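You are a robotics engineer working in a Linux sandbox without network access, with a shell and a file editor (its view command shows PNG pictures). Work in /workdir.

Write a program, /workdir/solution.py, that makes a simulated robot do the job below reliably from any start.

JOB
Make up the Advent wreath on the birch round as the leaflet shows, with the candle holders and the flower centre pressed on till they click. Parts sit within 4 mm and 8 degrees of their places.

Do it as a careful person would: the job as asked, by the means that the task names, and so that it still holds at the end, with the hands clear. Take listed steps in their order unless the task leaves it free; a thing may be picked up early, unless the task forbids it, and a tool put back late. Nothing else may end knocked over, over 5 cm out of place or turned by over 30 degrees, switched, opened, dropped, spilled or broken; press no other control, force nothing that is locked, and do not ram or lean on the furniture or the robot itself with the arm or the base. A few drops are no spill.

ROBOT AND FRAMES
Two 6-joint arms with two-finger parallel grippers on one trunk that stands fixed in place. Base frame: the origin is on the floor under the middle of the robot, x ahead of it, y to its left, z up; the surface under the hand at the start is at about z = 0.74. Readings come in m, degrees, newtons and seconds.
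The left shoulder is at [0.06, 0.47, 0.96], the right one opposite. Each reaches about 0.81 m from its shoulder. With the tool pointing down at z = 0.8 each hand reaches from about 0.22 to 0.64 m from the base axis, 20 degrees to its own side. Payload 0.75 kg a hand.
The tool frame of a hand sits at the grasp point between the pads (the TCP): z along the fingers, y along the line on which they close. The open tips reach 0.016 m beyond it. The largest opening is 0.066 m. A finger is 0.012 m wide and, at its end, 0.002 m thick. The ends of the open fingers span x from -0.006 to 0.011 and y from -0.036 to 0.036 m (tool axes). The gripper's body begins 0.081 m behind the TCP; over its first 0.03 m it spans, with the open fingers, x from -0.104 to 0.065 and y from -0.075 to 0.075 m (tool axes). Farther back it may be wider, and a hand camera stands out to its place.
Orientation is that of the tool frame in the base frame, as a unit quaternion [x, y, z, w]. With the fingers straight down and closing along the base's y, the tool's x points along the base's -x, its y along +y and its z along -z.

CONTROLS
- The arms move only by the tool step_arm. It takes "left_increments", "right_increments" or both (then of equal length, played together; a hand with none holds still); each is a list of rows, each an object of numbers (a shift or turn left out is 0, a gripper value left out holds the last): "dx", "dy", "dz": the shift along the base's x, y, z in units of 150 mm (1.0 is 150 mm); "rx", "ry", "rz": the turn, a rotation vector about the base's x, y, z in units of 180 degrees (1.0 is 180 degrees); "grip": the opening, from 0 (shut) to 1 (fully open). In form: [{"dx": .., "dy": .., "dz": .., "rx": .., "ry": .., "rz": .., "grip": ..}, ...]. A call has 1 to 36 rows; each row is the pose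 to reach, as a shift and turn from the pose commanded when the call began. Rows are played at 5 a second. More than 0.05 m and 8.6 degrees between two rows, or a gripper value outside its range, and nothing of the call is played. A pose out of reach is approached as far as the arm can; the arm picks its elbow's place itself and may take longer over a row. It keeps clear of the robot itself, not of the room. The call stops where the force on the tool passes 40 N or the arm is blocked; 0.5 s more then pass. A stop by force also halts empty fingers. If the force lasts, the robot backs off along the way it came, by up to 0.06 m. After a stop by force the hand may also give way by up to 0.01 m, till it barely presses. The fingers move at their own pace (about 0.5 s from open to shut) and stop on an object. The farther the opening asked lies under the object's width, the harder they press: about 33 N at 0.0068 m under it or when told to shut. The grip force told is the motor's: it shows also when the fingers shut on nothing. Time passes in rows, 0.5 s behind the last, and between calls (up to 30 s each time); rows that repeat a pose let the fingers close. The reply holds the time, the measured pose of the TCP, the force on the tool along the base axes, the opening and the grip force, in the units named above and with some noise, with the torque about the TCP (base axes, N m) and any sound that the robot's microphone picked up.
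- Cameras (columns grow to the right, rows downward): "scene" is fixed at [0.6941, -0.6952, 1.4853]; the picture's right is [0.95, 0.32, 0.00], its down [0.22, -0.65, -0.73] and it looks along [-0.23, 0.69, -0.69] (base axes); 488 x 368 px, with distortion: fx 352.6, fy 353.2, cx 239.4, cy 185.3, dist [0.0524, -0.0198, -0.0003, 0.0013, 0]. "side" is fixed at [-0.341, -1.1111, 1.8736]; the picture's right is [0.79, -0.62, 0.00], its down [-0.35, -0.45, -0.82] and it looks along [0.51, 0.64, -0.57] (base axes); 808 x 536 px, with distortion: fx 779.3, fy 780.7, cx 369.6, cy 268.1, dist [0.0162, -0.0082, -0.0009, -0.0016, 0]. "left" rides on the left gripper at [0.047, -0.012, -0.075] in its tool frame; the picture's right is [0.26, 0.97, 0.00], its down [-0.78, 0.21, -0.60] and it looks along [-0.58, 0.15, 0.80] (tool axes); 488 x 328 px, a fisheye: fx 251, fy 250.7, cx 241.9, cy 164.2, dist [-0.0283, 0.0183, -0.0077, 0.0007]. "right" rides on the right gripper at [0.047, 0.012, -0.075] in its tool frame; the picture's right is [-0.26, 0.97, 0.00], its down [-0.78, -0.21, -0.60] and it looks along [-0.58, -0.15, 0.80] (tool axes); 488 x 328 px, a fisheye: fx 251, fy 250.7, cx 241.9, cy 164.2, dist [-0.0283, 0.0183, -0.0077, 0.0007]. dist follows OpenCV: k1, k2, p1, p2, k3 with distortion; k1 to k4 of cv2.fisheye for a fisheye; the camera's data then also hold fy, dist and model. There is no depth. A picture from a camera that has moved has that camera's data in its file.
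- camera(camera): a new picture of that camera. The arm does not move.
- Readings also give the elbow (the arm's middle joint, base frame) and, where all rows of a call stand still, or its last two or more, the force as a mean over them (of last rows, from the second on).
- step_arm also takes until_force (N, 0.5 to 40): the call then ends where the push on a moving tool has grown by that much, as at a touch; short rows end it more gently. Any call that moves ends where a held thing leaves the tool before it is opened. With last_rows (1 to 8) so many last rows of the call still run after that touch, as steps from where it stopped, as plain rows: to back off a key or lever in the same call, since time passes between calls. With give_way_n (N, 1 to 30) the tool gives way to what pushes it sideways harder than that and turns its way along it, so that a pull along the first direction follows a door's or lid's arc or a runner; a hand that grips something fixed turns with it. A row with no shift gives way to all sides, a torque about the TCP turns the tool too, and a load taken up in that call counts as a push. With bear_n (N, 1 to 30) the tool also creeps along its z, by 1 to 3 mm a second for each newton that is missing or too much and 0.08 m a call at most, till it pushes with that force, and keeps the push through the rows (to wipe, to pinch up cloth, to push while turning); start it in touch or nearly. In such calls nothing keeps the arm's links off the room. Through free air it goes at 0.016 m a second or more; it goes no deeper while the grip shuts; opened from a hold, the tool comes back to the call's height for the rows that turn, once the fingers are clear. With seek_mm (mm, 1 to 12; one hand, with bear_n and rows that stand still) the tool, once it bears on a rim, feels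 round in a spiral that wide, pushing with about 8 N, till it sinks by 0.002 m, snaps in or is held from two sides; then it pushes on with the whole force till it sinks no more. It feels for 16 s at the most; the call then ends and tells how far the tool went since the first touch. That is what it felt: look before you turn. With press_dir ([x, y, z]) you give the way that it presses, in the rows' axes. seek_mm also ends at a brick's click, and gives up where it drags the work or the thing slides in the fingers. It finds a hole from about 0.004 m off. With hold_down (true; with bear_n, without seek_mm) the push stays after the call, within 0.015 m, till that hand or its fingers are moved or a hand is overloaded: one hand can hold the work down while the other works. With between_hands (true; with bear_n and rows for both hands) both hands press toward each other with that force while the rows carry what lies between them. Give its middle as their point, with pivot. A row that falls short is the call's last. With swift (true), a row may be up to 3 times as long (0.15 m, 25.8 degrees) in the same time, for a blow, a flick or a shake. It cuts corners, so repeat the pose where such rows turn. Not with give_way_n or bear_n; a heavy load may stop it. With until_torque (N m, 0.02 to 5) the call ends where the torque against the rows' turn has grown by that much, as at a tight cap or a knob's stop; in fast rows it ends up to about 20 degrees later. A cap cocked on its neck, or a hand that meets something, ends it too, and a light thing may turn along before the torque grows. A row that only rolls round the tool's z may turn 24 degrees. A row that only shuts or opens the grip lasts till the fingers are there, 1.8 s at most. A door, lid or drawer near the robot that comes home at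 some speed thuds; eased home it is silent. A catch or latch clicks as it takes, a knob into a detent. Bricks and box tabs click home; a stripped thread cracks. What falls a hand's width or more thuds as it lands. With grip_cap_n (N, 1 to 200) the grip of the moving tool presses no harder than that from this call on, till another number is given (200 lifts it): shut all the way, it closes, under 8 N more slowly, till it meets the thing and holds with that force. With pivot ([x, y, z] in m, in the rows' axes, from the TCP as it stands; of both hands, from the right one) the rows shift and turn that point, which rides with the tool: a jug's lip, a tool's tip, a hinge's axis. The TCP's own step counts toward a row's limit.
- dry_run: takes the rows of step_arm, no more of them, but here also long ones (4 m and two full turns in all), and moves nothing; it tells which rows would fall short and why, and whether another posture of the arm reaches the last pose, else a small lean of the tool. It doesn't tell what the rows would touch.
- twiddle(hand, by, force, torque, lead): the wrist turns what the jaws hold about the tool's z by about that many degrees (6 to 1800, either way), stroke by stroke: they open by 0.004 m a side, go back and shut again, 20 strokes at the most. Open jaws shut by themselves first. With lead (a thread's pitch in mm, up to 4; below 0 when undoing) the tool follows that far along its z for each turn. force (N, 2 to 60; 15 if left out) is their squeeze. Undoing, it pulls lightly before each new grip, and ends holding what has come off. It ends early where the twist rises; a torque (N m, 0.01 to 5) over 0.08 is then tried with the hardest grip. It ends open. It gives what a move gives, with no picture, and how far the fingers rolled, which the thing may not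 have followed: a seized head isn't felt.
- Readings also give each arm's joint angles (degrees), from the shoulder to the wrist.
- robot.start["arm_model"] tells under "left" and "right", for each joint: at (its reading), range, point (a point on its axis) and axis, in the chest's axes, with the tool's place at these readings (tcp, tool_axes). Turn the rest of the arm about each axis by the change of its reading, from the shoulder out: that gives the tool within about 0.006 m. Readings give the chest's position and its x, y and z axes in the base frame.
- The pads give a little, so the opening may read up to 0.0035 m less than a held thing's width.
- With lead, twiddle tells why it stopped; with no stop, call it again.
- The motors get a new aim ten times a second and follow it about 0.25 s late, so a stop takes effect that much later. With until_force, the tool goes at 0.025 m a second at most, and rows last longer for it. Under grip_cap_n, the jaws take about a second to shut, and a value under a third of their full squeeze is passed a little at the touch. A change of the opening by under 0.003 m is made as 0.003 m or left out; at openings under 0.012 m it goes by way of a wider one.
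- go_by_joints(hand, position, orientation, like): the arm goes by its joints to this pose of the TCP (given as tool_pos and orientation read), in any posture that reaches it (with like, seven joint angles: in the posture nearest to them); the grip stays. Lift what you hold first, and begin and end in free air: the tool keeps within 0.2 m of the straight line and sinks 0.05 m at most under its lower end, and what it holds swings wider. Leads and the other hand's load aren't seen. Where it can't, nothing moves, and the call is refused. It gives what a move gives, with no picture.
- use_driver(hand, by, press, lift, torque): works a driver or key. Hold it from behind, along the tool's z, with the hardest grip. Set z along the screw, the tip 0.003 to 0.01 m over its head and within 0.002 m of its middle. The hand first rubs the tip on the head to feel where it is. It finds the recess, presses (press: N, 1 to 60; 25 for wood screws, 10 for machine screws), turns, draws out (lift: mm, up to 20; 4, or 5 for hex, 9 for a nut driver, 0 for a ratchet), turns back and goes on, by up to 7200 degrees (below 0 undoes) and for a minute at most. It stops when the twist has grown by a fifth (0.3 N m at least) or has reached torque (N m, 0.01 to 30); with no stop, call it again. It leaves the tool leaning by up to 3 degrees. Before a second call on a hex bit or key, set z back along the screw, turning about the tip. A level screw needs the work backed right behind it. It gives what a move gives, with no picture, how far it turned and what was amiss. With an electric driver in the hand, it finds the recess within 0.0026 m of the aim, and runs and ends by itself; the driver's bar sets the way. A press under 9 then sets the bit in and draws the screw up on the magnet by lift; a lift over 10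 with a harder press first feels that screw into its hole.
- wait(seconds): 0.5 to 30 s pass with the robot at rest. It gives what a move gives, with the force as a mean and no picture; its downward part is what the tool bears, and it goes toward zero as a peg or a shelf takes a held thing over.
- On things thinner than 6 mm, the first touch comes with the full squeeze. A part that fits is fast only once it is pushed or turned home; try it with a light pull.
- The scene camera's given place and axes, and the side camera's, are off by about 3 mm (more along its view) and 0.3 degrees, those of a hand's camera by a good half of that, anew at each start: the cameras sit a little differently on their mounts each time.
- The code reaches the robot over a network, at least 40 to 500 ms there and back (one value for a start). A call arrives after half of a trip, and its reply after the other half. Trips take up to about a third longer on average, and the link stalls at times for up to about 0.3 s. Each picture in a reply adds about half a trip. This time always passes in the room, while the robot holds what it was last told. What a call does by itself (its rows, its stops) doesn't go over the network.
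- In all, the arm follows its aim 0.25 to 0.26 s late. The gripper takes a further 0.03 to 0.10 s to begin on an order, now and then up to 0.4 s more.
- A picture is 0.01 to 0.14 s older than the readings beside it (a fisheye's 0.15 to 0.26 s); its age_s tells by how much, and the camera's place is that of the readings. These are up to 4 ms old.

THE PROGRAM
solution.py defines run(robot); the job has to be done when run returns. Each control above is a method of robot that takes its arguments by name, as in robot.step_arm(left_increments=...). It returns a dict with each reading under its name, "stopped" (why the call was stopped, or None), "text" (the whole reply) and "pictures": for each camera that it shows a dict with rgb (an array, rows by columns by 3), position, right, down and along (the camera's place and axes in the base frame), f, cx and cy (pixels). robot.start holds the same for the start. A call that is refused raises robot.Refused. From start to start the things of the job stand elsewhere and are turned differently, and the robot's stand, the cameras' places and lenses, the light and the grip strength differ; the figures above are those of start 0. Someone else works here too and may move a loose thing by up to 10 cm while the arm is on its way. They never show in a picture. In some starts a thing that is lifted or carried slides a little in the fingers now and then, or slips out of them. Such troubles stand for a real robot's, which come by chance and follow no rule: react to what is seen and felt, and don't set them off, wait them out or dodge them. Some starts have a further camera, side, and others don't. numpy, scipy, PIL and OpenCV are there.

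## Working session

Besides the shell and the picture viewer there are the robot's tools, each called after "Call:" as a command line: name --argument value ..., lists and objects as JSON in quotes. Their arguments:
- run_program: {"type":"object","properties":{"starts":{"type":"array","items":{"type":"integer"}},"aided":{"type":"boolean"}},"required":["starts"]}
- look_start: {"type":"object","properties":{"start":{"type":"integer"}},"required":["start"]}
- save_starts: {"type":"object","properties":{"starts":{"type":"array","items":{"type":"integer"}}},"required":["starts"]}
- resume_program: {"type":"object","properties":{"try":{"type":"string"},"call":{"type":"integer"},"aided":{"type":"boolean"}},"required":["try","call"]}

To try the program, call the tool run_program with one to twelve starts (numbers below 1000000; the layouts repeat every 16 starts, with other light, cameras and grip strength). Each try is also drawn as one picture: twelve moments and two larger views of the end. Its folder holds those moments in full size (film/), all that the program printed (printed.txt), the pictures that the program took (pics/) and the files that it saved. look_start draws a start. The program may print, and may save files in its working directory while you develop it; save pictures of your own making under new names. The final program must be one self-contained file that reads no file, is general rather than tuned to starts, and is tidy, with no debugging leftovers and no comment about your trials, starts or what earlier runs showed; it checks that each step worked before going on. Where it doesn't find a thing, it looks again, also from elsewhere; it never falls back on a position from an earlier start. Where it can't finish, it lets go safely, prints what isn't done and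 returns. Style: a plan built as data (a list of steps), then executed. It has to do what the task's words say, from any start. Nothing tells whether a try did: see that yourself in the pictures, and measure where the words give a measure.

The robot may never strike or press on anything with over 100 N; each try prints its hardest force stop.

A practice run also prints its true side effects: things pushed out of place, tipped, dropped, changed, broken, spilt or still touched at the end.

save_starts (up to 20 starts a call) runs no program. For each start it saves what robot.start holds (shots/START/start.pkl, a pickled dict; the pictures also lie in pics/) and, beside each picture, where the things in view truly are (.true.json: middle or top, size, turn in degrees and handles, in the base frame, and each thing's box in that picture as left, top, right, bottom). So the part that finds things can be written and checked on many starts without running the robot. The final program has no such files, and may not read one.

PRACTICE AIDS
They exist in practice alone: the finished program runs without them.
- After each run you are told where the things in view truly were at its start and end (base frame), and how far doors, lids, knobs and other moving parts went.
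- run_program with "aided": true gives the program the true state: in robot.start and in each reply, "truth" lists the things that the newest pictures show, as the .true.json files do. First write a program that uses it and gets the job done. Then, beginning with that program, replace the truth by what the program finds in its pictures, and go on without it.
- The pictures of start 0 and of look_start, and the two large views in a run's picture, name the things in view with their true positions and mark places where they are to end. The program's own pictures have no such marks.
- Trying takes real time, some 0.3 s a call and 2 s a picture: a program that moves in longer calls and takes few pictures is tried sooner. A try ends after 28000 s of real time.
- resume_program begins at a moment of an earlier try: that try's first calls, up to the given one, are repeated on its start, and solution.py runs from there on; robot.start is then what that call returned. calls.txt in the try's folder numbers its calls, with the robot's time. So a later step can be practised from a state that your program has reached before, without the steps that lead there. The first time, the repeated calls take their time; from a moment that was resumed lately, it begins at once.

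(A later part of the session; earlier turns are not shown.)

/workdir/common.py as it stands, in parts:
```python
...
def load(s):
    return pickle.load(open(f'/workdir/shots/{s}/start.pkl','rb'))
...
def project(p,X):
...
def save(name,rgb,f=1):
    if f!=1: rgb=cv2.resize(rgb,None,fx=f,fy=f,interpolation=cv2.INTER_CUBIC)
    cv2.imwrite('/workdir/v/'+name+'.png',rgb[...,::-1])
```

```bash
cd /workdir
cat > src/a1_geometry.py <<'E'
"""Make up the Advent wreath on the birch round.

Both arms calibrate themselves on the holes of the round. Every part is then
found with a hand camera, gripped, measured again in the fingers, set in its
place and checked. Lengths are in metres and angles in radians.
"""
from dataclasses import dataclass, field

import cv2
import numpy as np
from scipy.optimize import least_squares
from scipy.spatial.transform import Rotation

MM, DEG = 1e-3, np.pi / 180
UP = np.array([0.0, 0.0, 1.0])


class Trouble(Exception):
    """A step did not go as planned."""


# ---------------------------------------------------------------- geometry

def rot_x(a):
    c, s = np.cos(a), np.sin(a)
    return np.array([[1, 0, 0], [0, c, -s], [0, s, c]])


def rot_y(a):
    c, s = np.cos(a), np.sin(a)
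    return np.array([[c, 0, s], [0, 1, 0], [-s, 0, c]])


def rot_z(a):
    c, s = np.cos(a), np.sin(a)
    return np.array([[c, -s, 0], [s, c, 0], [0, 0, 1]])


def turn(vector):
    """The rotation matrix of a rotation vector."""
    return cv2.Rodrigues(np.asarray(vector, float))[0]


def turn_of(matrix):
    """The rotation vector of a rotation matrix."""
    return Rotation.from_matrix(matrix).as_rotvec()


def pose(position, rotation=np.eye(3)):
    result = np.eye(4)
    result[:3, :3], result[:3, 3] = rotation, position
    return result


def inverse(frame):
    return pose(-frame[:3, 3] @ frame[:3, :3], frame[:3, :3].T)


def carry(frame, points):
    """Points given in a frame, expressed in that frame's parent."""
    return np.asarray(points) @ frame[:3, :3].T + frame[:3, 3]


def shifted(frame, shift):
    return pose(frame[:3, 3] + shift, frame[:3, :3])


def norm(vectors):
    return np.sqrt(np.sum(np.square(vectors), axis=-1))


def unit(vectors):
    return np.asarray(vectors) / np.maximum(norm(vectors), 1e-12)[..., None]


def angle_between(a, b):
    return np.arccos(np.clip(np.sum(unit(a) * unit(b), axis=-1), -1, 1))


def wrap(angle, period=2 * np.pi):
    return (angle + period / 2) % period - period / 2


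def heading(angle):
    return np.stack([np.cos(angle), np.sin(angle), np.zeros_like(angle)], axis=-1)


def bearing(vector):
    return np.arctan2(vector[..., 1], vector[..., 0])


def swing(source, target):
    """The smallest rotation that takes one direction to another."""
    axis = np.cross(source, target)
    if norm(axis) < 1e-9:
        axis = np.cross(source, [0.6, 0.8, 0.0])
    return turn(unit(axis) * angle_between(source, target))


def attitude(yaw, lean):
    """Fingers down, tips leaning out along the yaw, closing line level."""
    return rot_z(yaw) @ rot_y(-lean) @ np.diag([-1.0, 1.0, -1.0])


# -------------------------------------------------------------- kinematics

UPPER_ARM, FOREARM, WRIST_TO_TCP = np.array([0.06, 0.0, 0.30]), 0.30, 0.1997
WRIST_REACH = 0.600
LINK_TO_TOOL = np.array([[0.0, 0, 1], [0, 1, 0], [-1, 0, 0]])
JOINT_LOW = np.array([-170, -95, -80, -150, 12, -165]) * DEG
JOINT_HIGH = np.array([170, 66, 82, 150, 120, 165]) * DEG


def forward(shoulder, q):
    """The tool frame at these joint angles."""
    upper = rot_z(q[0]) @ rot_y(q[1])
    fore = upper @ rot_y(q[2])
    hand = fore @ rot_x(q[3]) @ rot_y(q[4]) @ rot_x(q[5])
    tcp = shoulder + upper @ UPPER_ARM + fore[:, 0] * FOREARM + hand[:, 0] * WRIST_TO_TCP
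    return pose(tcp, hand @ LINK_TO_TOOL)


def backward(shoulder, tool):
    """The joint angles, elbow up, that come nearest to a tool frame."""
    wrist = tool[:3, 3] - WRIST_TO_TCP * tool[:3, 2] - shoulder
    upper, span = norm(UPPER_ARM), norm(wrist)
    rise = np.arcsin(wrist[2] / span)
    at_shoulder = np.arccos(np.clip((upper**2 + span**2 - FOREARM**2) / (2 * upper * span), -1, 1))
    at_wrist = np.arccos(np.clip((FOREARM**2 + span**2 - upper**2) / (2 * FOREARM * span), -1, 1))
    waist, lift = bearing(wrist), np.arctan2(UPPER_ARM[2], UPPER_ARM[0]) - rise - at_shoulder
    w = (rot_z(waist) @ rot_y(at_wrist - rise)).T @ tool[:3, :3] @ LINK_TO_TOOL.T
    return np.array([waist, lift, at_wrist - rise - lift, np.arctan2(w[1, 0], -w[2, 0]),
                     np.arccos(np.clip(w[0, 0], -1, 1)), np.arctan2(w[0, 1], w[0, 2])])


def solve(shoulder, tool):
    """Joint angles for a tool frame, or None where the arm is not at ease."""
    if norm(tool[:3, 3] - WRIST_TO_TCP * tool[:3, 2] - shoulder) > WRIST_REACH:
        return None
    q = backward(shoulder, tool)
    return q if np.all((q > JOINT_LOW) & (q < JOINT_HIGH)) else None


def jacobian(function, x, step=1e-5):
    base = function(x)
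    return np.stack([(function(x + d) - base) / step for d in np.eye(len(x)) * step], axis=-1)

E
cat > t6.py <<'E'
exec(open('src/a1_geometry.py').read())
from common import load
import pickle
np.set_printoptions(precision=2,suppress=True,linewidth=220)
d=load(0)
# nominal mount from many pictures
C=pickle.load(open('cal.pkl','rb'))
MOUNT={}
for h in ('left','right'):
    Ts=[]
    for s in (0,1,3,4):
        for o in C[s,h]:
            T=pose(o['rd'][h+'_tool_pos'],Rotation.from_quat(o['rd'][h+'_orientation']).as_matrix());p=o['p']
            Ts.append(inverse(T)@pose(p['position'],np.array([p['right'],p['down'],p['along']]).T))
    MOUNT[h]=np.mean(Ts,0);print(h,np.round(MOUNT[h],5).tolist(),np.std(Ts,0).max())
pickle.dump(MOUNT,open('mount.pkl','wb'))
# finger masks
for h in ('left','right'):
    ims=[]
    for s in (0,1,3,4):
        L=pickle.load(open(f'runs/004_start{s}/log.pkl','rb'));P=[l[2] for l in L if l[0]=='pic'];P=P[:22] if h=='left' else P[25:]
        ims.append(np.percentile([p['rgb'].max(2) for p in P],80,axis=0))
    if h=='left': out=[]
    out.append(np.dstack(ims[:3]).astype(np.uint8))
cv2.imwrite('v/a.png',cv2.resize(np.hstack(out),None,fx=1.6,fy=1.6,interpolation=cv2.INTER_CUBIC))
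E
python3 t6.py
```

```text
left [[0.25646, -0.77567, -0.57669, 0.04729], [0.96655, 0.20588, 0.15294, -0.01229], [0.0001, -0.59661, 0.80252, -0.07646], [0.0, 0.0, 0.0, 1.0]] 0.001268255821076414
right [[-0.25555, -0.77587, -0.57682, 0.04669], [0.9668, -0.20525, -0.15222, 0.01238], [-0.0003, -0.59656, 0.80256, -0.0758], [0.0, 0.0, 0.0, 1.0]] 0.0012907519109388733
```

View /workdir/v/a.png

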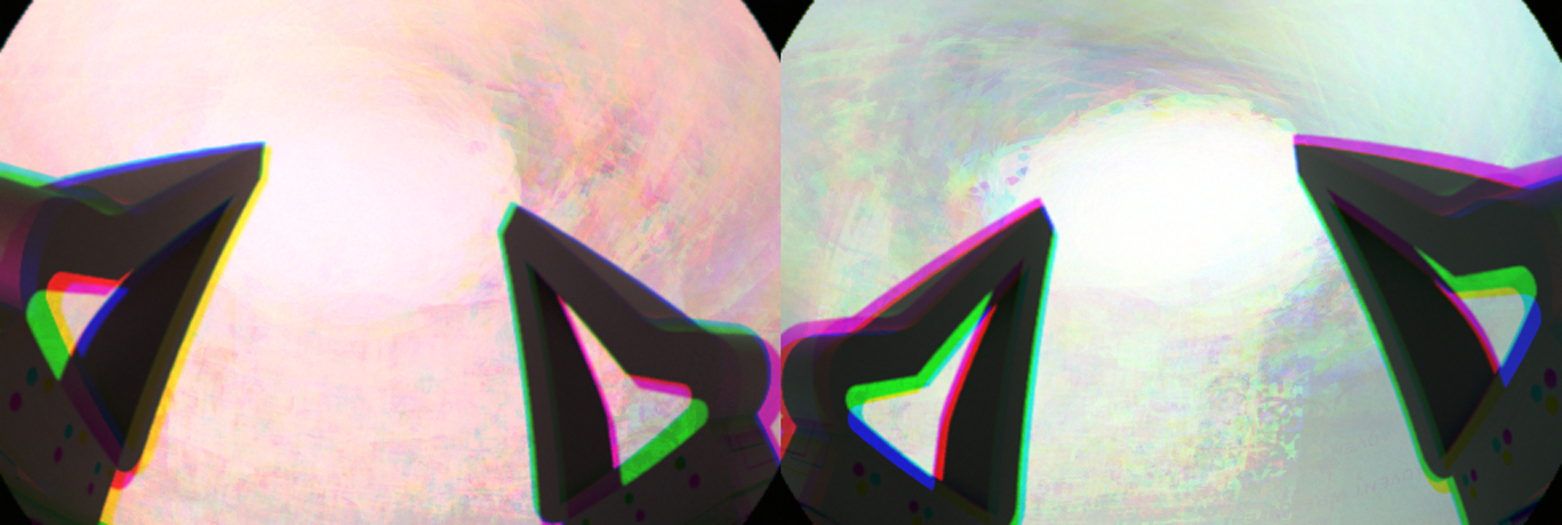

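```bash
cd /workdir; cat > t7.py <<'E'
exec(open('src/a1_geometry.py').read())
from common import load,project
import pickle
np.set_printoptions(precision=2,suppress=True,linewidth=220)
for s in range(8):
    d=load(s)
    o=[]
    for h in ('left','right'):
        T=pose(d[h+'_tool_pos'],Rotation.from_quat(d[h+'_orientation']).as_matrix());p=d['pictures'][h]
        M=inverse(T)@pose(p['position'],np.array([p['right'],p['down'],p['along']]).T);o+=[M[:3,3]*1000,np.degrees(turn_of(M[:3,:3]))]
    print(s,*o,p['f'],p['cx'],p['cy'],p['dist'],d['left_width'],d['right_width'])
# hand shape from the side cameras
from common import *
ims=[]
for s,h in ((1,'right'),(8,'right'),(12,'left'),(4,'right'),(11,'right'),(7,'right')):
    d=load(s);p=d['pictures']['side'];T=pose(d[h+'_tool_pos'],Rotation.from_quat(d[h+'_orientation']).as_matrix())
    c=project(p,carry(T,[0,0,-.08]))[0].astype(int);im=cv2.copyMakeBorder(p['rgb'],200,200,200,200,0)[c[1]+110:c[1]+290,c[0]+110:c[0]+290]
    ims.append(cv2.resize((255*(im/255)**.6).astype(np.uint8),None,fx=2.6,fy=2.6,interpolation=cv2.INTER_CUBIC))
save('a',np.vstack([np.hstack(ims[:3]),np.hstack(ims[3:])]))
E
python3 t7.py
```

```text
0 [ 48.06 -12.76 -76.43] [-31.13 -23.95  72.43] [ 47.06  13.39 -76.23] [-25.65 -33.27 100.72] 251.0 241.9 164.2 [-0.03  0.02 -0.01  0.  ] 0.0661 0.0661
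1 [ 46.71 -11.64 -76.7 ] [-31.01 -23.87  72.33] [ 47.43  11.99 -75.51] [-25.62 -33.42 100.73] 251.0 241.9 164.2 [-0.03  0.02 -0.01  0.  ] 0.0659 0.0659
2 [ 48.26 -12.93 -76.54] [-31.11 -23.96  72.39] [ 46.86  13.29 -76.23] [-25.61 -33.4  100.78] 251.0 241.9 164.2 [-0.03  0.02 -0.01  0.  ] 0.0661 0.0661
3 [ 47.87 -12.09 -76.57] [-31.12 -23.95  72.48] [ 46.71  13.24 -76.16] [-25.71 -33.43 100.76] 251.0 241.9 164.2 [-0.03  0.02 -0.01  0.  ] 0.0661 0.0661
4 [ 47.37 -11.64 -76.3 ] [-31.16 -24.11  72.46] [ 46.56  12.34 -75.95] [-25.66 -33.45 100.81] 251.0 241.9 164.2 [-0.03  0.02 -0.01  0.  ] 0.0659 0.0659
5 [ 47.04 -13.29 -76.29] [-31.18 -23.98  72.38] [ 47.91  12.99 -76.08] [-25.69 -33.4  100.76] 251.0 241.9 164.2 [-0.03  0.02 -0.01  0.  ] 0.066 0.066
6 [ 46.82 -13.16 -76.35] [-31.06 -24.03  72.55] [ 47.81  12.54 -76.15] [-25.6  -33.44 100.82] 251.0 241.9 164.2 [-0.03  0.02 -0.01  0.  ] 0.066 0.066
7 [ 47.47 -13.04 -76.41] [-31.09 -23.95  72.36] [ 47.83  13.38 -76.22] [-25.65 -33.36 100.71] 251.0 241.9 164.2 [-0.03  0.02 -0.01  0.  ] 0.0661 0.0661
```

View /workdir/v/a.png

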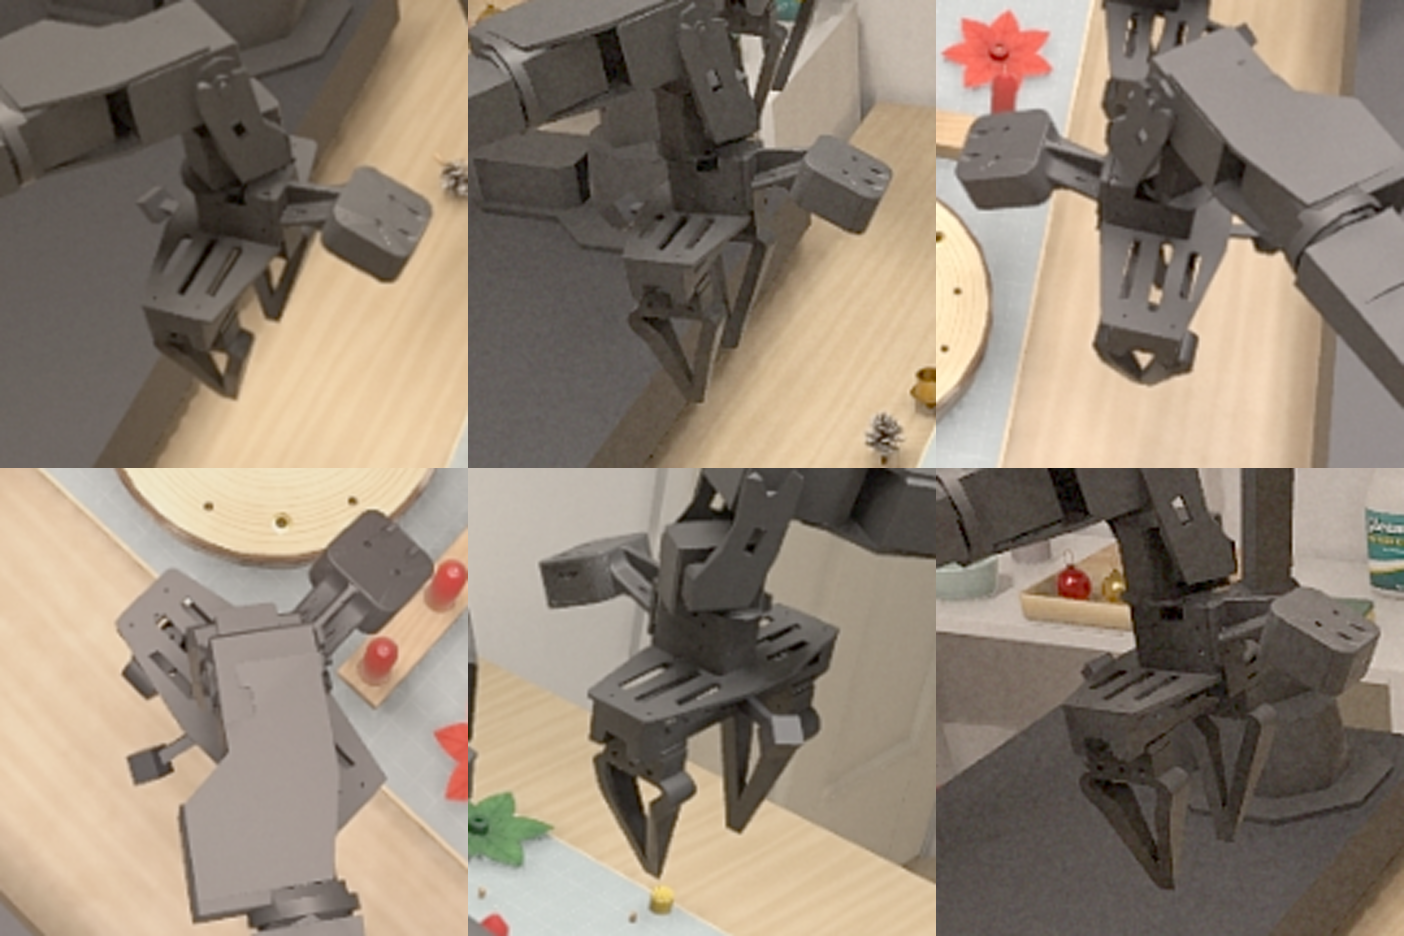

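```bash
cd /workdir; cat > src/a2_views.py <<'E'

# ------------------------------------------------------------------- views

class View:
    """A hand camera's picture, placed by the arm's calibration."""

    def __init__(self, picture, arm):
        self.rgb, self.arm, self.q, self.width = picture["rgb"], arm, arm.q.copy(), arm.width
        self.focal = np.array([picture["f"], picture["fy"]])
        self.centre = np.array([picture["cx"], picture["cy"]])
        self.lens = np.r_[np.asarray(picture["dist"], float)[::-1], 1.0]
        axes = np.array([picture["right"], picture["down"], picture["along"]], float).T
        told = pose(picture["position"], Rotation.from_matrix(axes).as_matrix())
        self.mount = inverse(forward(arm.shoulder, self.q)) @ told
        self.place()

    def frame_for(self, errors):
        tool = forward(self.arm.shoulder, self.q + errors[:6])
        return tool @ pose(errors[6:9], turn(errors[9:12])) @ self.mount

    def place(self):
        self.tool = forward(self.arm.shoulder, self.q + self.arm.errors[:6])
        self.frame = self.frame_for(self.arm.errors)
        self.eye = self.frame[:3, 3]

    def project(self, points, frame=None):
        frame = self.frame if frame is None else frame
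        local = (np.asarray(points) - frame[:3, 3]) @ frame[:3, :3]
        off_axis = np.maximum(norm(local[..., :2]), 1e-12)
        angle = np.minimum(np.arctan2(off_axis, local[..., 2]), 1.5)
        radius = angle * np.polyval(self.lens, angle**2)
        return self.centre + self.focal * local[..., :2] * (radius / off_axis)[..., None]

    def rays(self, pixels):
        flat = (np.asarray(pixels, float) - self.centre) / self.focal
        radius = angle = np.maximum(norm(flat), 1e-12)
        for _ in range(4):
            angle = radius / np.polyval(self.lens, angle**2)
        local = np.concatenate([flat * (np.sin(angle) / radius)[..., None], np.cos(angle)[..., None]], -1)
        return local @ self.frame[:3, :3].T

    def on_level(self, pixels, z):
        rays = self.rays(pixels)
        return self.eye + rays * ((z - self.eye[2]) / np.minimum(rays[..., 2], -1e-3))[..., None]


def disc(size):
    return cv2.getStructuringElement(cv2.MORPH_ELLIPSE, (size, size))


def find_dots(view):
    """Dark spots on bare wood: column, row and area of each."""
    grey = cv2.GaussianBlur(view.rgb.astype(np.float32) @ np.float32([0.45, 0.45, 0.1]), (0, 0), 0.7)
    ground = cv2.morphologyEx(grey, cv2.MORPH_CLOSE, disc(25))
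    dark = (grey < 0.68 * ground) & (ground > 60)
    count, labels, boxes, _ = cv2.connectedComponentsWithStats(dark.astype(np.uint8))
    dots = []
    for label in range(1, count):
        x, y, w, h, area = boxes[label]
        cut = min(x, y) < 4 or x + w > grey.shape[1] - 4 or y + h > grey.shape[0] - 4
        if cut or not max(3, 0.45 * w * h) <= area <= 1200:
            continue
        window = np.s_[y - 4:y + h + 4, x - 4:x + w + 4]
        spot = (labels[window] == label).astype(np.uint8)
        inner = cv2.dilate(spot, np.ones((3, 3), np.uint8))
        ring = (cv2.dilate(spot, disc(7)) > 0) & (inner == 0)
        wood = np.median(grey[window][ring])
        red, green, blue = np.median(view.rgb[window][ring], axis=0)
        if grey[window][ring].min() < 0.62 * wood or grey[window].min() > 0.58 * wood:
            continue
        weight = np.clip(0.9 - grey[window] / wood, 0, 0.45) / 0.45 * inner
        if red > 1.1 * blue and green > 0.6 * red and weight.sum() > 1:
            rows, columns = np.mgrid[window]
            dots.append([np.average(columns, weights=weight), np.average(rows, weights=weight), weight.sum()])
    return np.array(dots).reshape(-1, 3)


def pair_up(found, expected, limit):
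    """Indices of the found and expected points that are each other's nearest."""
    if not len(found) or not len(expected):
        return np.zeros((2, 0), int)
    apart = norm(found[:, None] - expected[None])
    pairs = [(i, j) for i, j in enumerate(apart.argmin(1)) if apart[i, j] < limit and apart[:, j].argmin() == i]
    return np.array(pairs, int).reshape(-1, 2).T


# ------------------------------------------------------------- calibration

TABLE_TOP, MAT_TOP, ROUND_TOP = 0.740, 0.748, 0.775
ROUND_RADIUS, HOLE_RING = 0.131, 0.103
HOLE_ANGLES = (45 + 30 * np.arange(12)) * DEG
ARM_DOUBT = np.r_[np.array([1.5, 0.6, 0.6, 4, 1.2, 2.5]) * DEG, [2 * MM] * 3, [0.25 * DEG] * 3]
DOT_NOISE = 0.35


def holes_of(x, y, yaw):
    """The round's twelve holes, anticlockwise; every third takes a holder."""
    return np.array([x, y, ROUND_TOP]) + HOLE_RING * heading(HOLE_ANGLES + yaw)


def find_round(view):
    """The round's place in one view and its dots by hole, without prior knowledge."""
    dots = find_dots(view)
    flat = view.on_level(dots[:, :2], ROUND_TOP) @ [1, 1j, 0]
    ring = HOLE_RING * np.exp(1j * HOLE_ANGLES)
    guesses = []
    for a in flat:
        for b in flat:
            scale = (b - a) / (ring[1] - ring[0])
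            if 0.7 < abs(scale) < 1.4:
                miss = np.abs(flat[:, None] - (a + scale * (ring - ring[0]))).min(0)
                guesses.append((np.exp(-(miss / 0.015)**2).sum(), a - scale * ring[0], scale))
    best = None
    for _, middle, scale in sorted(guesses, key=lambda guess: -guess[0])[:8]:
        spot = np.array([middle.real, middle.imag, np.angle(scale)])
        holes, bent = holes_of(*spot), np.zeros(6)

        def seen(change):
            return view.project(holes, pose(view.eye + change[:3], turn(change[3:]) @ view.frame[:3, :3]))

        i, j = pair_up(np.c_[flat.real, flat.imag], (middle + scale * ring).view(float).reshape(-1, 2), 0.018)
        for limit in (6, 3, 1.5):
            if len(i) >= 4:
                bent = least_squares(lambda c: np.r_[(seen(c)[j] - dots[i, :2]).ravel(), c[:3] / 0.04, c[3:] / 0.1],
                                     bent, loss="soft_l1").x
                i, j = pair_up(dots[:, :2], seen(bent), limit)
        if len(i) >= 6 and norm(bent[3:]) < 12 * DEG and (best is None or len(i) > len(best[1])):
            best = spot, i, j
    if best is None:
        return None
    spot, i, j = best
    reach = holes_of(*spot)[j] - view.eye
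    size = dots[i, 2] * norm(reach)**3 / -reach[:, 2]
    first = int(np.argmax([size[j % 3 == k].mean() if np.any(j % 3 == k) else 0 for k in range(3)]))
    yaw = wrap(spot[2] + first * 30 * DEG, 90 * DEG)
    j = (j + round((spot[2] - yaw) / (30 * DEG))) % 12
    return np.r_[spot[:2], yaw], dots[i, :2], j


class Calibration:
    """One estimate of both arms' errors and of the round's place and turn."""

    def __init__(self, arms):
        self.state = np.zeros(27)
        self.cover = np.diag(np.r_[ARM_DOUBT, ARM_DOUBT, 1, 1, 1]**2)
        self.spot = self.state[24:]
        self.slots = {arm.side: slice(12 * k, 12 * k + 12) for k, arm in enumerate(arms)}
        for arm in arms:
            arm.errors = self.state[self.slots[arm.side]]

    @property
    def middle(self):
        return np.r_[self.spot[:2], ROUND_TOP]

    @property
    def holes(self):
        return holes_of(*self.spot)

    def loosen(self, distance):
        """Allow for the round having slid."""
        self.cover[24:, 24:] += np.diag([distance, distance, distance / HOLE_RING])**2

    def predict(self, state, sightings):
        holes = holes_of(*state[24:])
        return np.concatenate([view.project(holes[j], view.frame_for(state[self.slots[view.arm.side]])).ravel()
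                               for view, _, j in sightings])

    def fit(self, sightings):
        """State, covariance and typical miss in pixels for (view, pixels, holes) sightings."""
        seen = np.concatenate([pixels.ravel() for _, pixels, _ in sightings])
        state, known = self.state.copy(), np.linalg.inv(self.cover)
        for tolerance in (30, 10, 3, 1.5, 1, 1):
            miss = seen - self.predict(state, sightings)
            slope = jacobian(lambda s: self.predict(s, sightings), state)
            weighted = slope.T / (1 + (miss / tolerance)**2) / DOT_NOISE**2
            cover = np.linalg.inv(known + weighted @ slope)
            state = state + cover @ (weighted @ miss - known @ (state - self.state))
        return state, cover, np.percentile(np.abs(miss), 80)

    def learn(self, sightings):
        """Take the sightings in, if they agree with each other."""
        state, cover, miss = self.fit(sightings)
        if miss < 1.5:
            self.state[:], self.cover = state, cover
            for view, _, _ in sightings:
                view.place()
        return miss < 1.5

    def follow(self, view, open_holes=range(12), slack=4 * MM):
        """Refresh the round's place from a view; the holes seen, with their places."""
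        open_holes = np.array(list(open_holes), int)
        dots = find_dots(view)[:, :2]
        found, holes = view.on_level(dots, ROUND_TOP), self.holes[open_holes]
        i, j = pair_up(found, holes, 3 * slack + 3 * MM)
        if not len(i):
            return {}
        moves = found[i] - holes[j]
        agreed = norm(moves - np.median(moves, axis=0)) < 3 * MM + slack
        i, j = i[agreed], open_holes[j[agreed]]
        self.loosen(slack)
        if not len(i) or not self.learn([(view, dots[i], j)]):
            return {}
        return dict(zip(j.tolist(), view.on_level(dots[i], ROUND_TOP)))

E
cat > t8.py <<'E'
exec(open('src/a1_geometry.py').read());exec(open('src/a2_views.py').read())
import pickle,time
np.set_printoptions(precision=2,suppress=True,linewidth=220)
class A:
    def __init__(s,side): s.side=side;s.shoulder=np.array([.06,.47 if side=='left' else -.47,.96]);s.width=.066
for s in (0,3):
    L=pickle.load(open(f'runs/004_start{s}/log.pkl','rb'));P=[l for l in L if l[0]=='pic']
    arms={h:A(h) for h in ('left','right')};cal=Calibration(list(arms.values()));S=[];t=time.time()
    for l in P[:22]+P[25:]:
        h=l[1];a=arms[h];a.q=backward(a.shoulder,pose(l[3][h+'_tool_pos'],Rotation.from_quat(l[3][h+'_orientation']).as_matrix()))
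        v=View(l[2],a);r=find_round(v)
        print(h[0],None if r is None else (np.round(r[0]*[1000,1000,57]).astype(int).tolist(),len(r[2])),end='; ')
        if r and h=='left': S.append((v,r[1],r[2]));cal.spot[:]=r[0]
    print(time.time()-t);t=time.time()
    print(cal.learn(S),cal.spot*1000,np.degrees(cal.state[:6]),cal.state[6:9]*1000,np.sqrt(np.diag(cal.cover))[[0,1,2,3,4,5,6,7,8,24,25]]*1000,time.time()-t)
    print('mount var',np.std([v.mount[:3,3] for v,_,_ in S],0)*1000)
E
python3 t8.py
```

```text
l ([562, 77, 2], 6); l None; l ([564, 82, 2], 6); l ([558, 78, 2], 9); l ([558, 80, 2], 8); l ([565, 78, 2], 7); l None; l ([559, 79, 2], 9); l ([563, 80, 2], 9); l None; l None; l ([562, 78, 2], 7); l None; l ([561, 80, 2], 8); l ([562, 82, 2], 6); l ([557, 81, 2], 6); l ([561, 79, 2], 8); l None; l None; l ([565, 80, 2], 6); l ([559, 81, 2], 9); l None; r ([553, 59, -1], 6); r ([565, 70, -1], 9); r ([559, 60, -1], 9); r ([582, 72, 0], 9); r ([589, 57, -4], 7); r ([558, 59, -1], 7); r None; r None; r ([581, 63, 0], 10); r ([572, 85, 0], 10); r ([605, 98, -2], 6); r ([603, 109, -3], 6); r ([580, 48, -3], 7); r ([595, 69, -3], 8); r None; r ([572, 40, -5], 8); r ([562, 66, 2], 8); r ([593, 80, -1], 8); r ([573, 50, -3], 7); r ([563, 59, -1], 7); r ([558, 48, 0], 6); r ([622, 94, -4], 8); 3.6520376205444336
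True [558.33  81.3    2.54] [-0.   -0.05  0.07  0.44  0.47  1.39] [ 1.21 -0.56 -3.  ] [26.17  1.15  1.22  0.44  1.1   4.44  0.24  0.26  0.39 10.18 13.04] 0.16658258438110352
mount var [0.44 0.4  0.2 ]
l ([563, 92, -7], 6); l ([553, 95, -7], 6); l ([517, 80, -11], 6); l ([572, 89, -7], 8); l ([578, 81, -3], 10); l ([546, 119, -6], 7); l None; l ([581, 72, -6], 9); l ([553, 101, -7], 9); l ([613, 34, -11], 6); l None; l ([562, 93, -6], 7); l None; l ([558, 93, -4], 10); l None; l ([588, 62, -6], 7); l ([560, 88, -5], 10); l ([542, 68, -12], 6); l None; l ([530, 113, -8], 6); l ([565, 87, -3], 9); l None; r None; r ([606, 78, 6], 9); r ([619, 86, 5], 6); r ([589, 62, 4], 10); r ([572, 80, 9], 7); r ([606, 80, 6], 7); r None; r None; r ([582, 77, 6], 8); r ([587, 64, 4], 8); r ([562, 47, 7], 6); r ([578, 44, 4], 8); r ([570, 73, 8], 7); r ([572, 66, 6], 7); r None; r ([580, 80, 8], 6); r ([592, 68, 6], 8); r ([576, 64, 7], 9); r None; r ([605, 82, 5], 8); r None; r ([556, 56, 7], 7); 3.3950085639953613
True [543.87  60.49 -33.51] [-0.   -0.57  0.38 -5.95 -0.01 -2.2 ] [ 0.79  1.06 -2.14] [26.17  1.03  0.99  0.41  0.82  4.43  0.23  0.24  0.37 10.72 12.66] 0.1878824234008789
mount var [0.29 0.49 0.2 ]
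```

```bash
cd /workdir; cat > src/a3_arm.py <<'E'

# -------------------------------------------------------------------- arms

LAG_RISING = np.array([0.15, -0.4, 0.3, 0.3, 0.3, 0.3]) * DEG
LAG_FALLING = np.array([-0.2, -2.6, -1.0, -0.3, -0.6, -0.3]) * DEG


class Arm:
    """One arm. Joint angles are the motors'; frames are the calibrated ones."""

    def __init__(self, robot, side):
        self.robot, self.side, self.errors = robot, side, np.zeros(12)
        model, start = robot.start["arm_model"][side], robot.start
        self.shoulder = np.array(start["chest position"]) + np.array(model["point"][1]) @ np.array(start["chest axes"])
        self.read(start)
        self.aim = self.q.copy()

    def read(self, reply):
        self.reply = reply
        rotation = Rotation.from_quat(reply[self.side + "_orientation"]).as_matrix()
        self.q = backward(self.shoulder, pose(reply[self.side + "_tool_pos"], rotation))
        self.width, self.squeeze = reply[self.side + "_width"], reply[self.side + "_grasp_force"]
        self.force = np.array(reply[self.side + "_contact_force"])
        return reply

    def tool_at(self, q):
        return forward(self.shoulder, q + self.errors[:6])

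    @property
    def tool(self):
        return self.tool_at(self.q)

    def joints_for(self, tool):
        q = solve(self.shoulder, tool)
        return None if q is None else q - self.errors[:6]

    def look(self):
        return View(self.robot.camera(camera=self.side)["pictures"][self.side], self)

    def send(self, frames, grip=None, **options):
        """Play motor frames as the rows of one call."""
        origin, rows = forward(self.shoulder, self.aim), []
        for frame in frames:
            shift, spin = (frame - origin)[:3, 3] / 0.15, turn_of(frame[:3, :3] @ origin[:3, :3].T) / np.pi
            rows.append(dict(zip(("dx", "dy", "dz", "rx", "ry", "rz"), np.r_[shift, spin].tolist())))
            if grip is not None:
                rows[-1]["grip"] = float(np.clip(grip / MAX_OPENING, 0, 1))
        return self.read(self.robot.step_arm(**{self.side + "_increments": rows}, **options))

    def play(self, aims, rest=0, **options):
        """Send the motors through these joint angles, one row each."""
        aims = list(aims) + [aims[-1]] * rest
        for first in range(0, len(aims), 36):
            part = aims[first:first + 36]
            reply = self.send([forward(self.shoulder, q) for q in part], **options)
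            self.aim = np.array(part[-1])
        return reply

    def glide(self, aim, pace=0.035, rest=0, **options):
        """Go straight through joint space, easing out."""
        start = self.aim
        for count in range(1, 200):
            share = np.sin(np.linspace(0, np.pi / 2, count + 1))
            aims = start + share[:, None] * (aim - start)
            frames = [forward(self.shoulder, q) for q in aims]
            if all(norm((a - b)[:3, 3]) < pace and norm(turn_of(a[:3, :3] @ b[:3, :3].T)) < 8 * DEG
                   for a, b in zip(frames, frames[1:])):
                return self.play(aims[1:], rest, **options)

    def leading(self, q, least=0.0):
        """The aim that drags the joints to q against their friction."""
        move = q - self.q
        return np.where(np.abs(move) <= least, self.aim, q + np.where(move > 0, LAG_RISING, LAG_FALLING))

    def jump(self, q):
        """Go to q by the robot's own planner, which also resets its aim."""
        tool = forward(self.shoulder, q)
        self.read(self.robot.go_by_joints(hand=self.side, position=tool[:3, 3].tolist(),
                                          orientation=Rotation.from_matrix(tool[:3, :3]).as_quat().tolist(),
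                                          like=list(self.reply[self.side + "_joint angles"])))
        self.aim = np.array(q)


MAX_OPENING = 0.066
E
cat > src/dev.py <<'E'

import pickle, time
np.set_printoptions(precision=2, suppress=True, linewidth=220)
class Rec:
    """dev recorder"""
    def __init__(s, robot):
        s._r=robot; s.start=robot.start; s.Refused=robot.Refused; s.log=[]; s.arms=[]
    def __getattr__(s, name):
        f=getattr(s._r,name)
        def g(**kw):
            o=f(**kw)
            e={k:v for k,v in o.items()}
            if name=='camera':
                e['pictures']={c:{**p,'rgb':cv2.imencode('.png',p['rgb'])[1]} for c,p in o['pictures'].items()}
            s.log.append((name,kw,e))
            ex=[l for l in o['text'].split('\n') if not l.startswith(('left_','right_','chest','time','taken','truth')) and 'joints allow' not in l]
            if ex or o['stopped']: print('   #',len(s.log),name,o.get('time'),o['stopped'],[l[:260] for l in ex])
            return o
        return g
    def mark(s,tag,**kw): s.log.append(('mark',tag,kw))
    def done(s): pickle.dump(s.log,open('log.pkl','wb'))
E
cat > t9.py <<'E'
for f in ('a1_geometry','a2_views'): exec(open(f'src/{f}.py').read())
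import pickle
np.set_printoptions(precision=2,suppress=True,linewidth=220)
MOUNT=pickle.load(open('mount.pkl','rb'));rng=np.random.default_rng(0)
from common import load
pic=load(0)['pictures']
class A:
    def __init__(s,side): s.side=side;s.shoulder=np.array([.06,.47 if side=='left' else -.47,.96]);s.width=.066;s.errors=np.zeros(12)
mask={}
for h in MOUNT:
    L=pickle.load(open(f'runs/004_start0/log.pkl','rb'));P=[l[2] for l in L if l[0]=='pic'];P=P[:22] if h=='left' else P[25:]
    mask[h]=cv2.erode((np.percentile([p['rgb'].max(2) for p in P],80,axis=0)>85).astype(np.uint8),disc(25),borderValue=0)
def mk(a,q):
    a.q=q;T=forward(a.shoulder,q)@MOUNT[a.side];return View({**pic[a.side],'position':T[:3,3],'right':T[:3,0],'down':T[:3,1],'along':T[:3,2]},a)
arms={h:A(h) for h in MOUNT};cal=Calibration(list(arms.values()));cal.spot[:]=[.56,.055,0]
cands=[]
for h,a in arms.items():
    for lean in (-25,-10,5,20,35,50):
      for sw in range(-90,91,30):
        for dist in (.16,.22,.3):
          for el in (0.3,.55):
            R=attitude(bearing(cal.middle-a.shoulder)+sw*DEG,lean*DEG);d=R@[-np.sin(el),0,np.cos(el)]
            T=pose(cal.middle-d*dist-R@MOUNT[h][:3,3],R);q=solve(a.shoulder,T)
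            if q is None or T[2,3]<.885 or T[0,3]>.64: continue
            v=mk(a,q);uv=v.project(cal.holes).round().astype(int);j=[k for k in range(12) if 0<=uv[k,0]<488 and 0<=uv[k,1]<328 and mask[h][uv[k,1],uv[k,0]]]
            if len(j)<7: continue
            J=jacobian(lambda s:cal.predict(s,[(v,None,np.array(j))]),cal.state);
            # per picture nuisance 0.1deg on wrist joints
            N=J[:,cal.slots[h]][:,:6]*np.array([.02,.03,.03,.1,.1,.1])*DEG;W=np.linalg.inv(np.eye(len(J))*.25**2+N@N.T)
            cands.append((h,lean,sw,dist,el,len(j),J.T@W@J))
print(len(cands),sum(c[0]=='left' for c in cands))
G=[]
for h,a in arms.items():
    for _ in range(300):
        p=rng.uniform([.33,-.1,.78],[.72,.5,.85]) if h=='left' else rng.uniform([.4,-.35,.76],[.7,.1,.85])
        R=attitude(bearing(p-a.shoulder)+rng.uniform(-45,45)*DEG,rng.uniform(10,45)*DEG);q=solve(a.shoulder,pose(p,R))
        if q is None: continue
        v=mk(a,q);loc=carry(inverse(v.frame),p)
        def f(s):
            e=s[cal.slots[h]];T=forward(a.shoulder,q+e[:6]);Cm=v.frame_for(e);W=inverse(pose(np.r_[s[24:26],0],rot_z(s[26])))
            return np.r_[carry(W,T[:3,3]),carry(W,carry(Cm,loc))]
        G.append(jacobian(f,cal.state))
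G=np.array(G);I=np.linalg.inv(cal.cover)
def sc(I): C=np.linalg.inv(I);return np.sqrt(np.einsum('nij,jk,nik->i',G,C,G)/len(G))*1000
Q=np.einsum('nij,nik->jk',G,G)
for k in range(18):
    b=min(cands,key=lambda c:np.trace(np.linalg.solve(I+c[-1],Q)));I=I+b[-1];print(b[:-1],sc(I))
E
python3 t9.py
```

```text
29 21
('left', 35, 0, 0.3, 0.3, 9) [15.62 13.61  5.57 15.64 13.64  5.56]
('right', 35, 0, 0.3, 0.3, 9) [3.16 2.89 2.44 2.58 2.36 1.43]
('left', 35, -60, 0.3, 0.3, 9) [2.3  2.14 1.96 1.85 1.68 0.97]
('right', 20, 30, 0.3, 0.55, 9) [1.66 1.39 1.71 1.5  1.17 0.65]
('right', 20, -30, 0.3, 0.55, 9) [1.49 1.1  1.53 1.31 1.01 0.55]
('left', 5, -30, 0.3, 0.55, 10) [1.33 0.95 1.17 1.16 0.9  0.48]
('left', 35, 60, 0.3, 0.3, 9) [1.23 0.78 1.12 1.04 0.82 0.42]
('right', 35, -30, 0.3, 0.3, 9) [1.18 0.75 0.99 0.99 0.78 0.39]
('left', 20, 0, 0.22, 0.3, 7) [1.11 0.73 0.98 0.91 0.73 0.37]
('right', 35, 30, 0.3, 0.3, 9) [1.06 0.68 0.89 0.88 0.7  0.35]
('right', 20, -30, 0.3, 0.3, 9) [1.03 0.65 0.84 0.87 0.66 0.32]
('left', 5, 30, 0.3, 0.55, 10) [0.98 0.62 0.81 0.82 0.63 0.31]
('left', 20, 60, 0.22, 0.3, 7) [0.95 0.59 0.8  0.8  0.6  0.3 ]
('right', 20, 0, 0.3, 0.55, 9) [0.94 0.58 0.74 0.79 0.58 0.29]
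('left', 20, 0, 0.3, 0.55, 9) [0.9  0.57 0.74 0.75 0.57 0.28]
('left', 20, -30, 0.22, 0.3, 7) [0.88 0.56 0.74 0.72 0.56 0.28]
('right', 35, -30, 0.3, 0.3, 9) [0.86 0.55 0.7  0.7  0.55 0.27]
('right', 20, -30, 0.3, 0.3, 9) [0.84 0.53 0.68 0.69 0.53 0.26]
```

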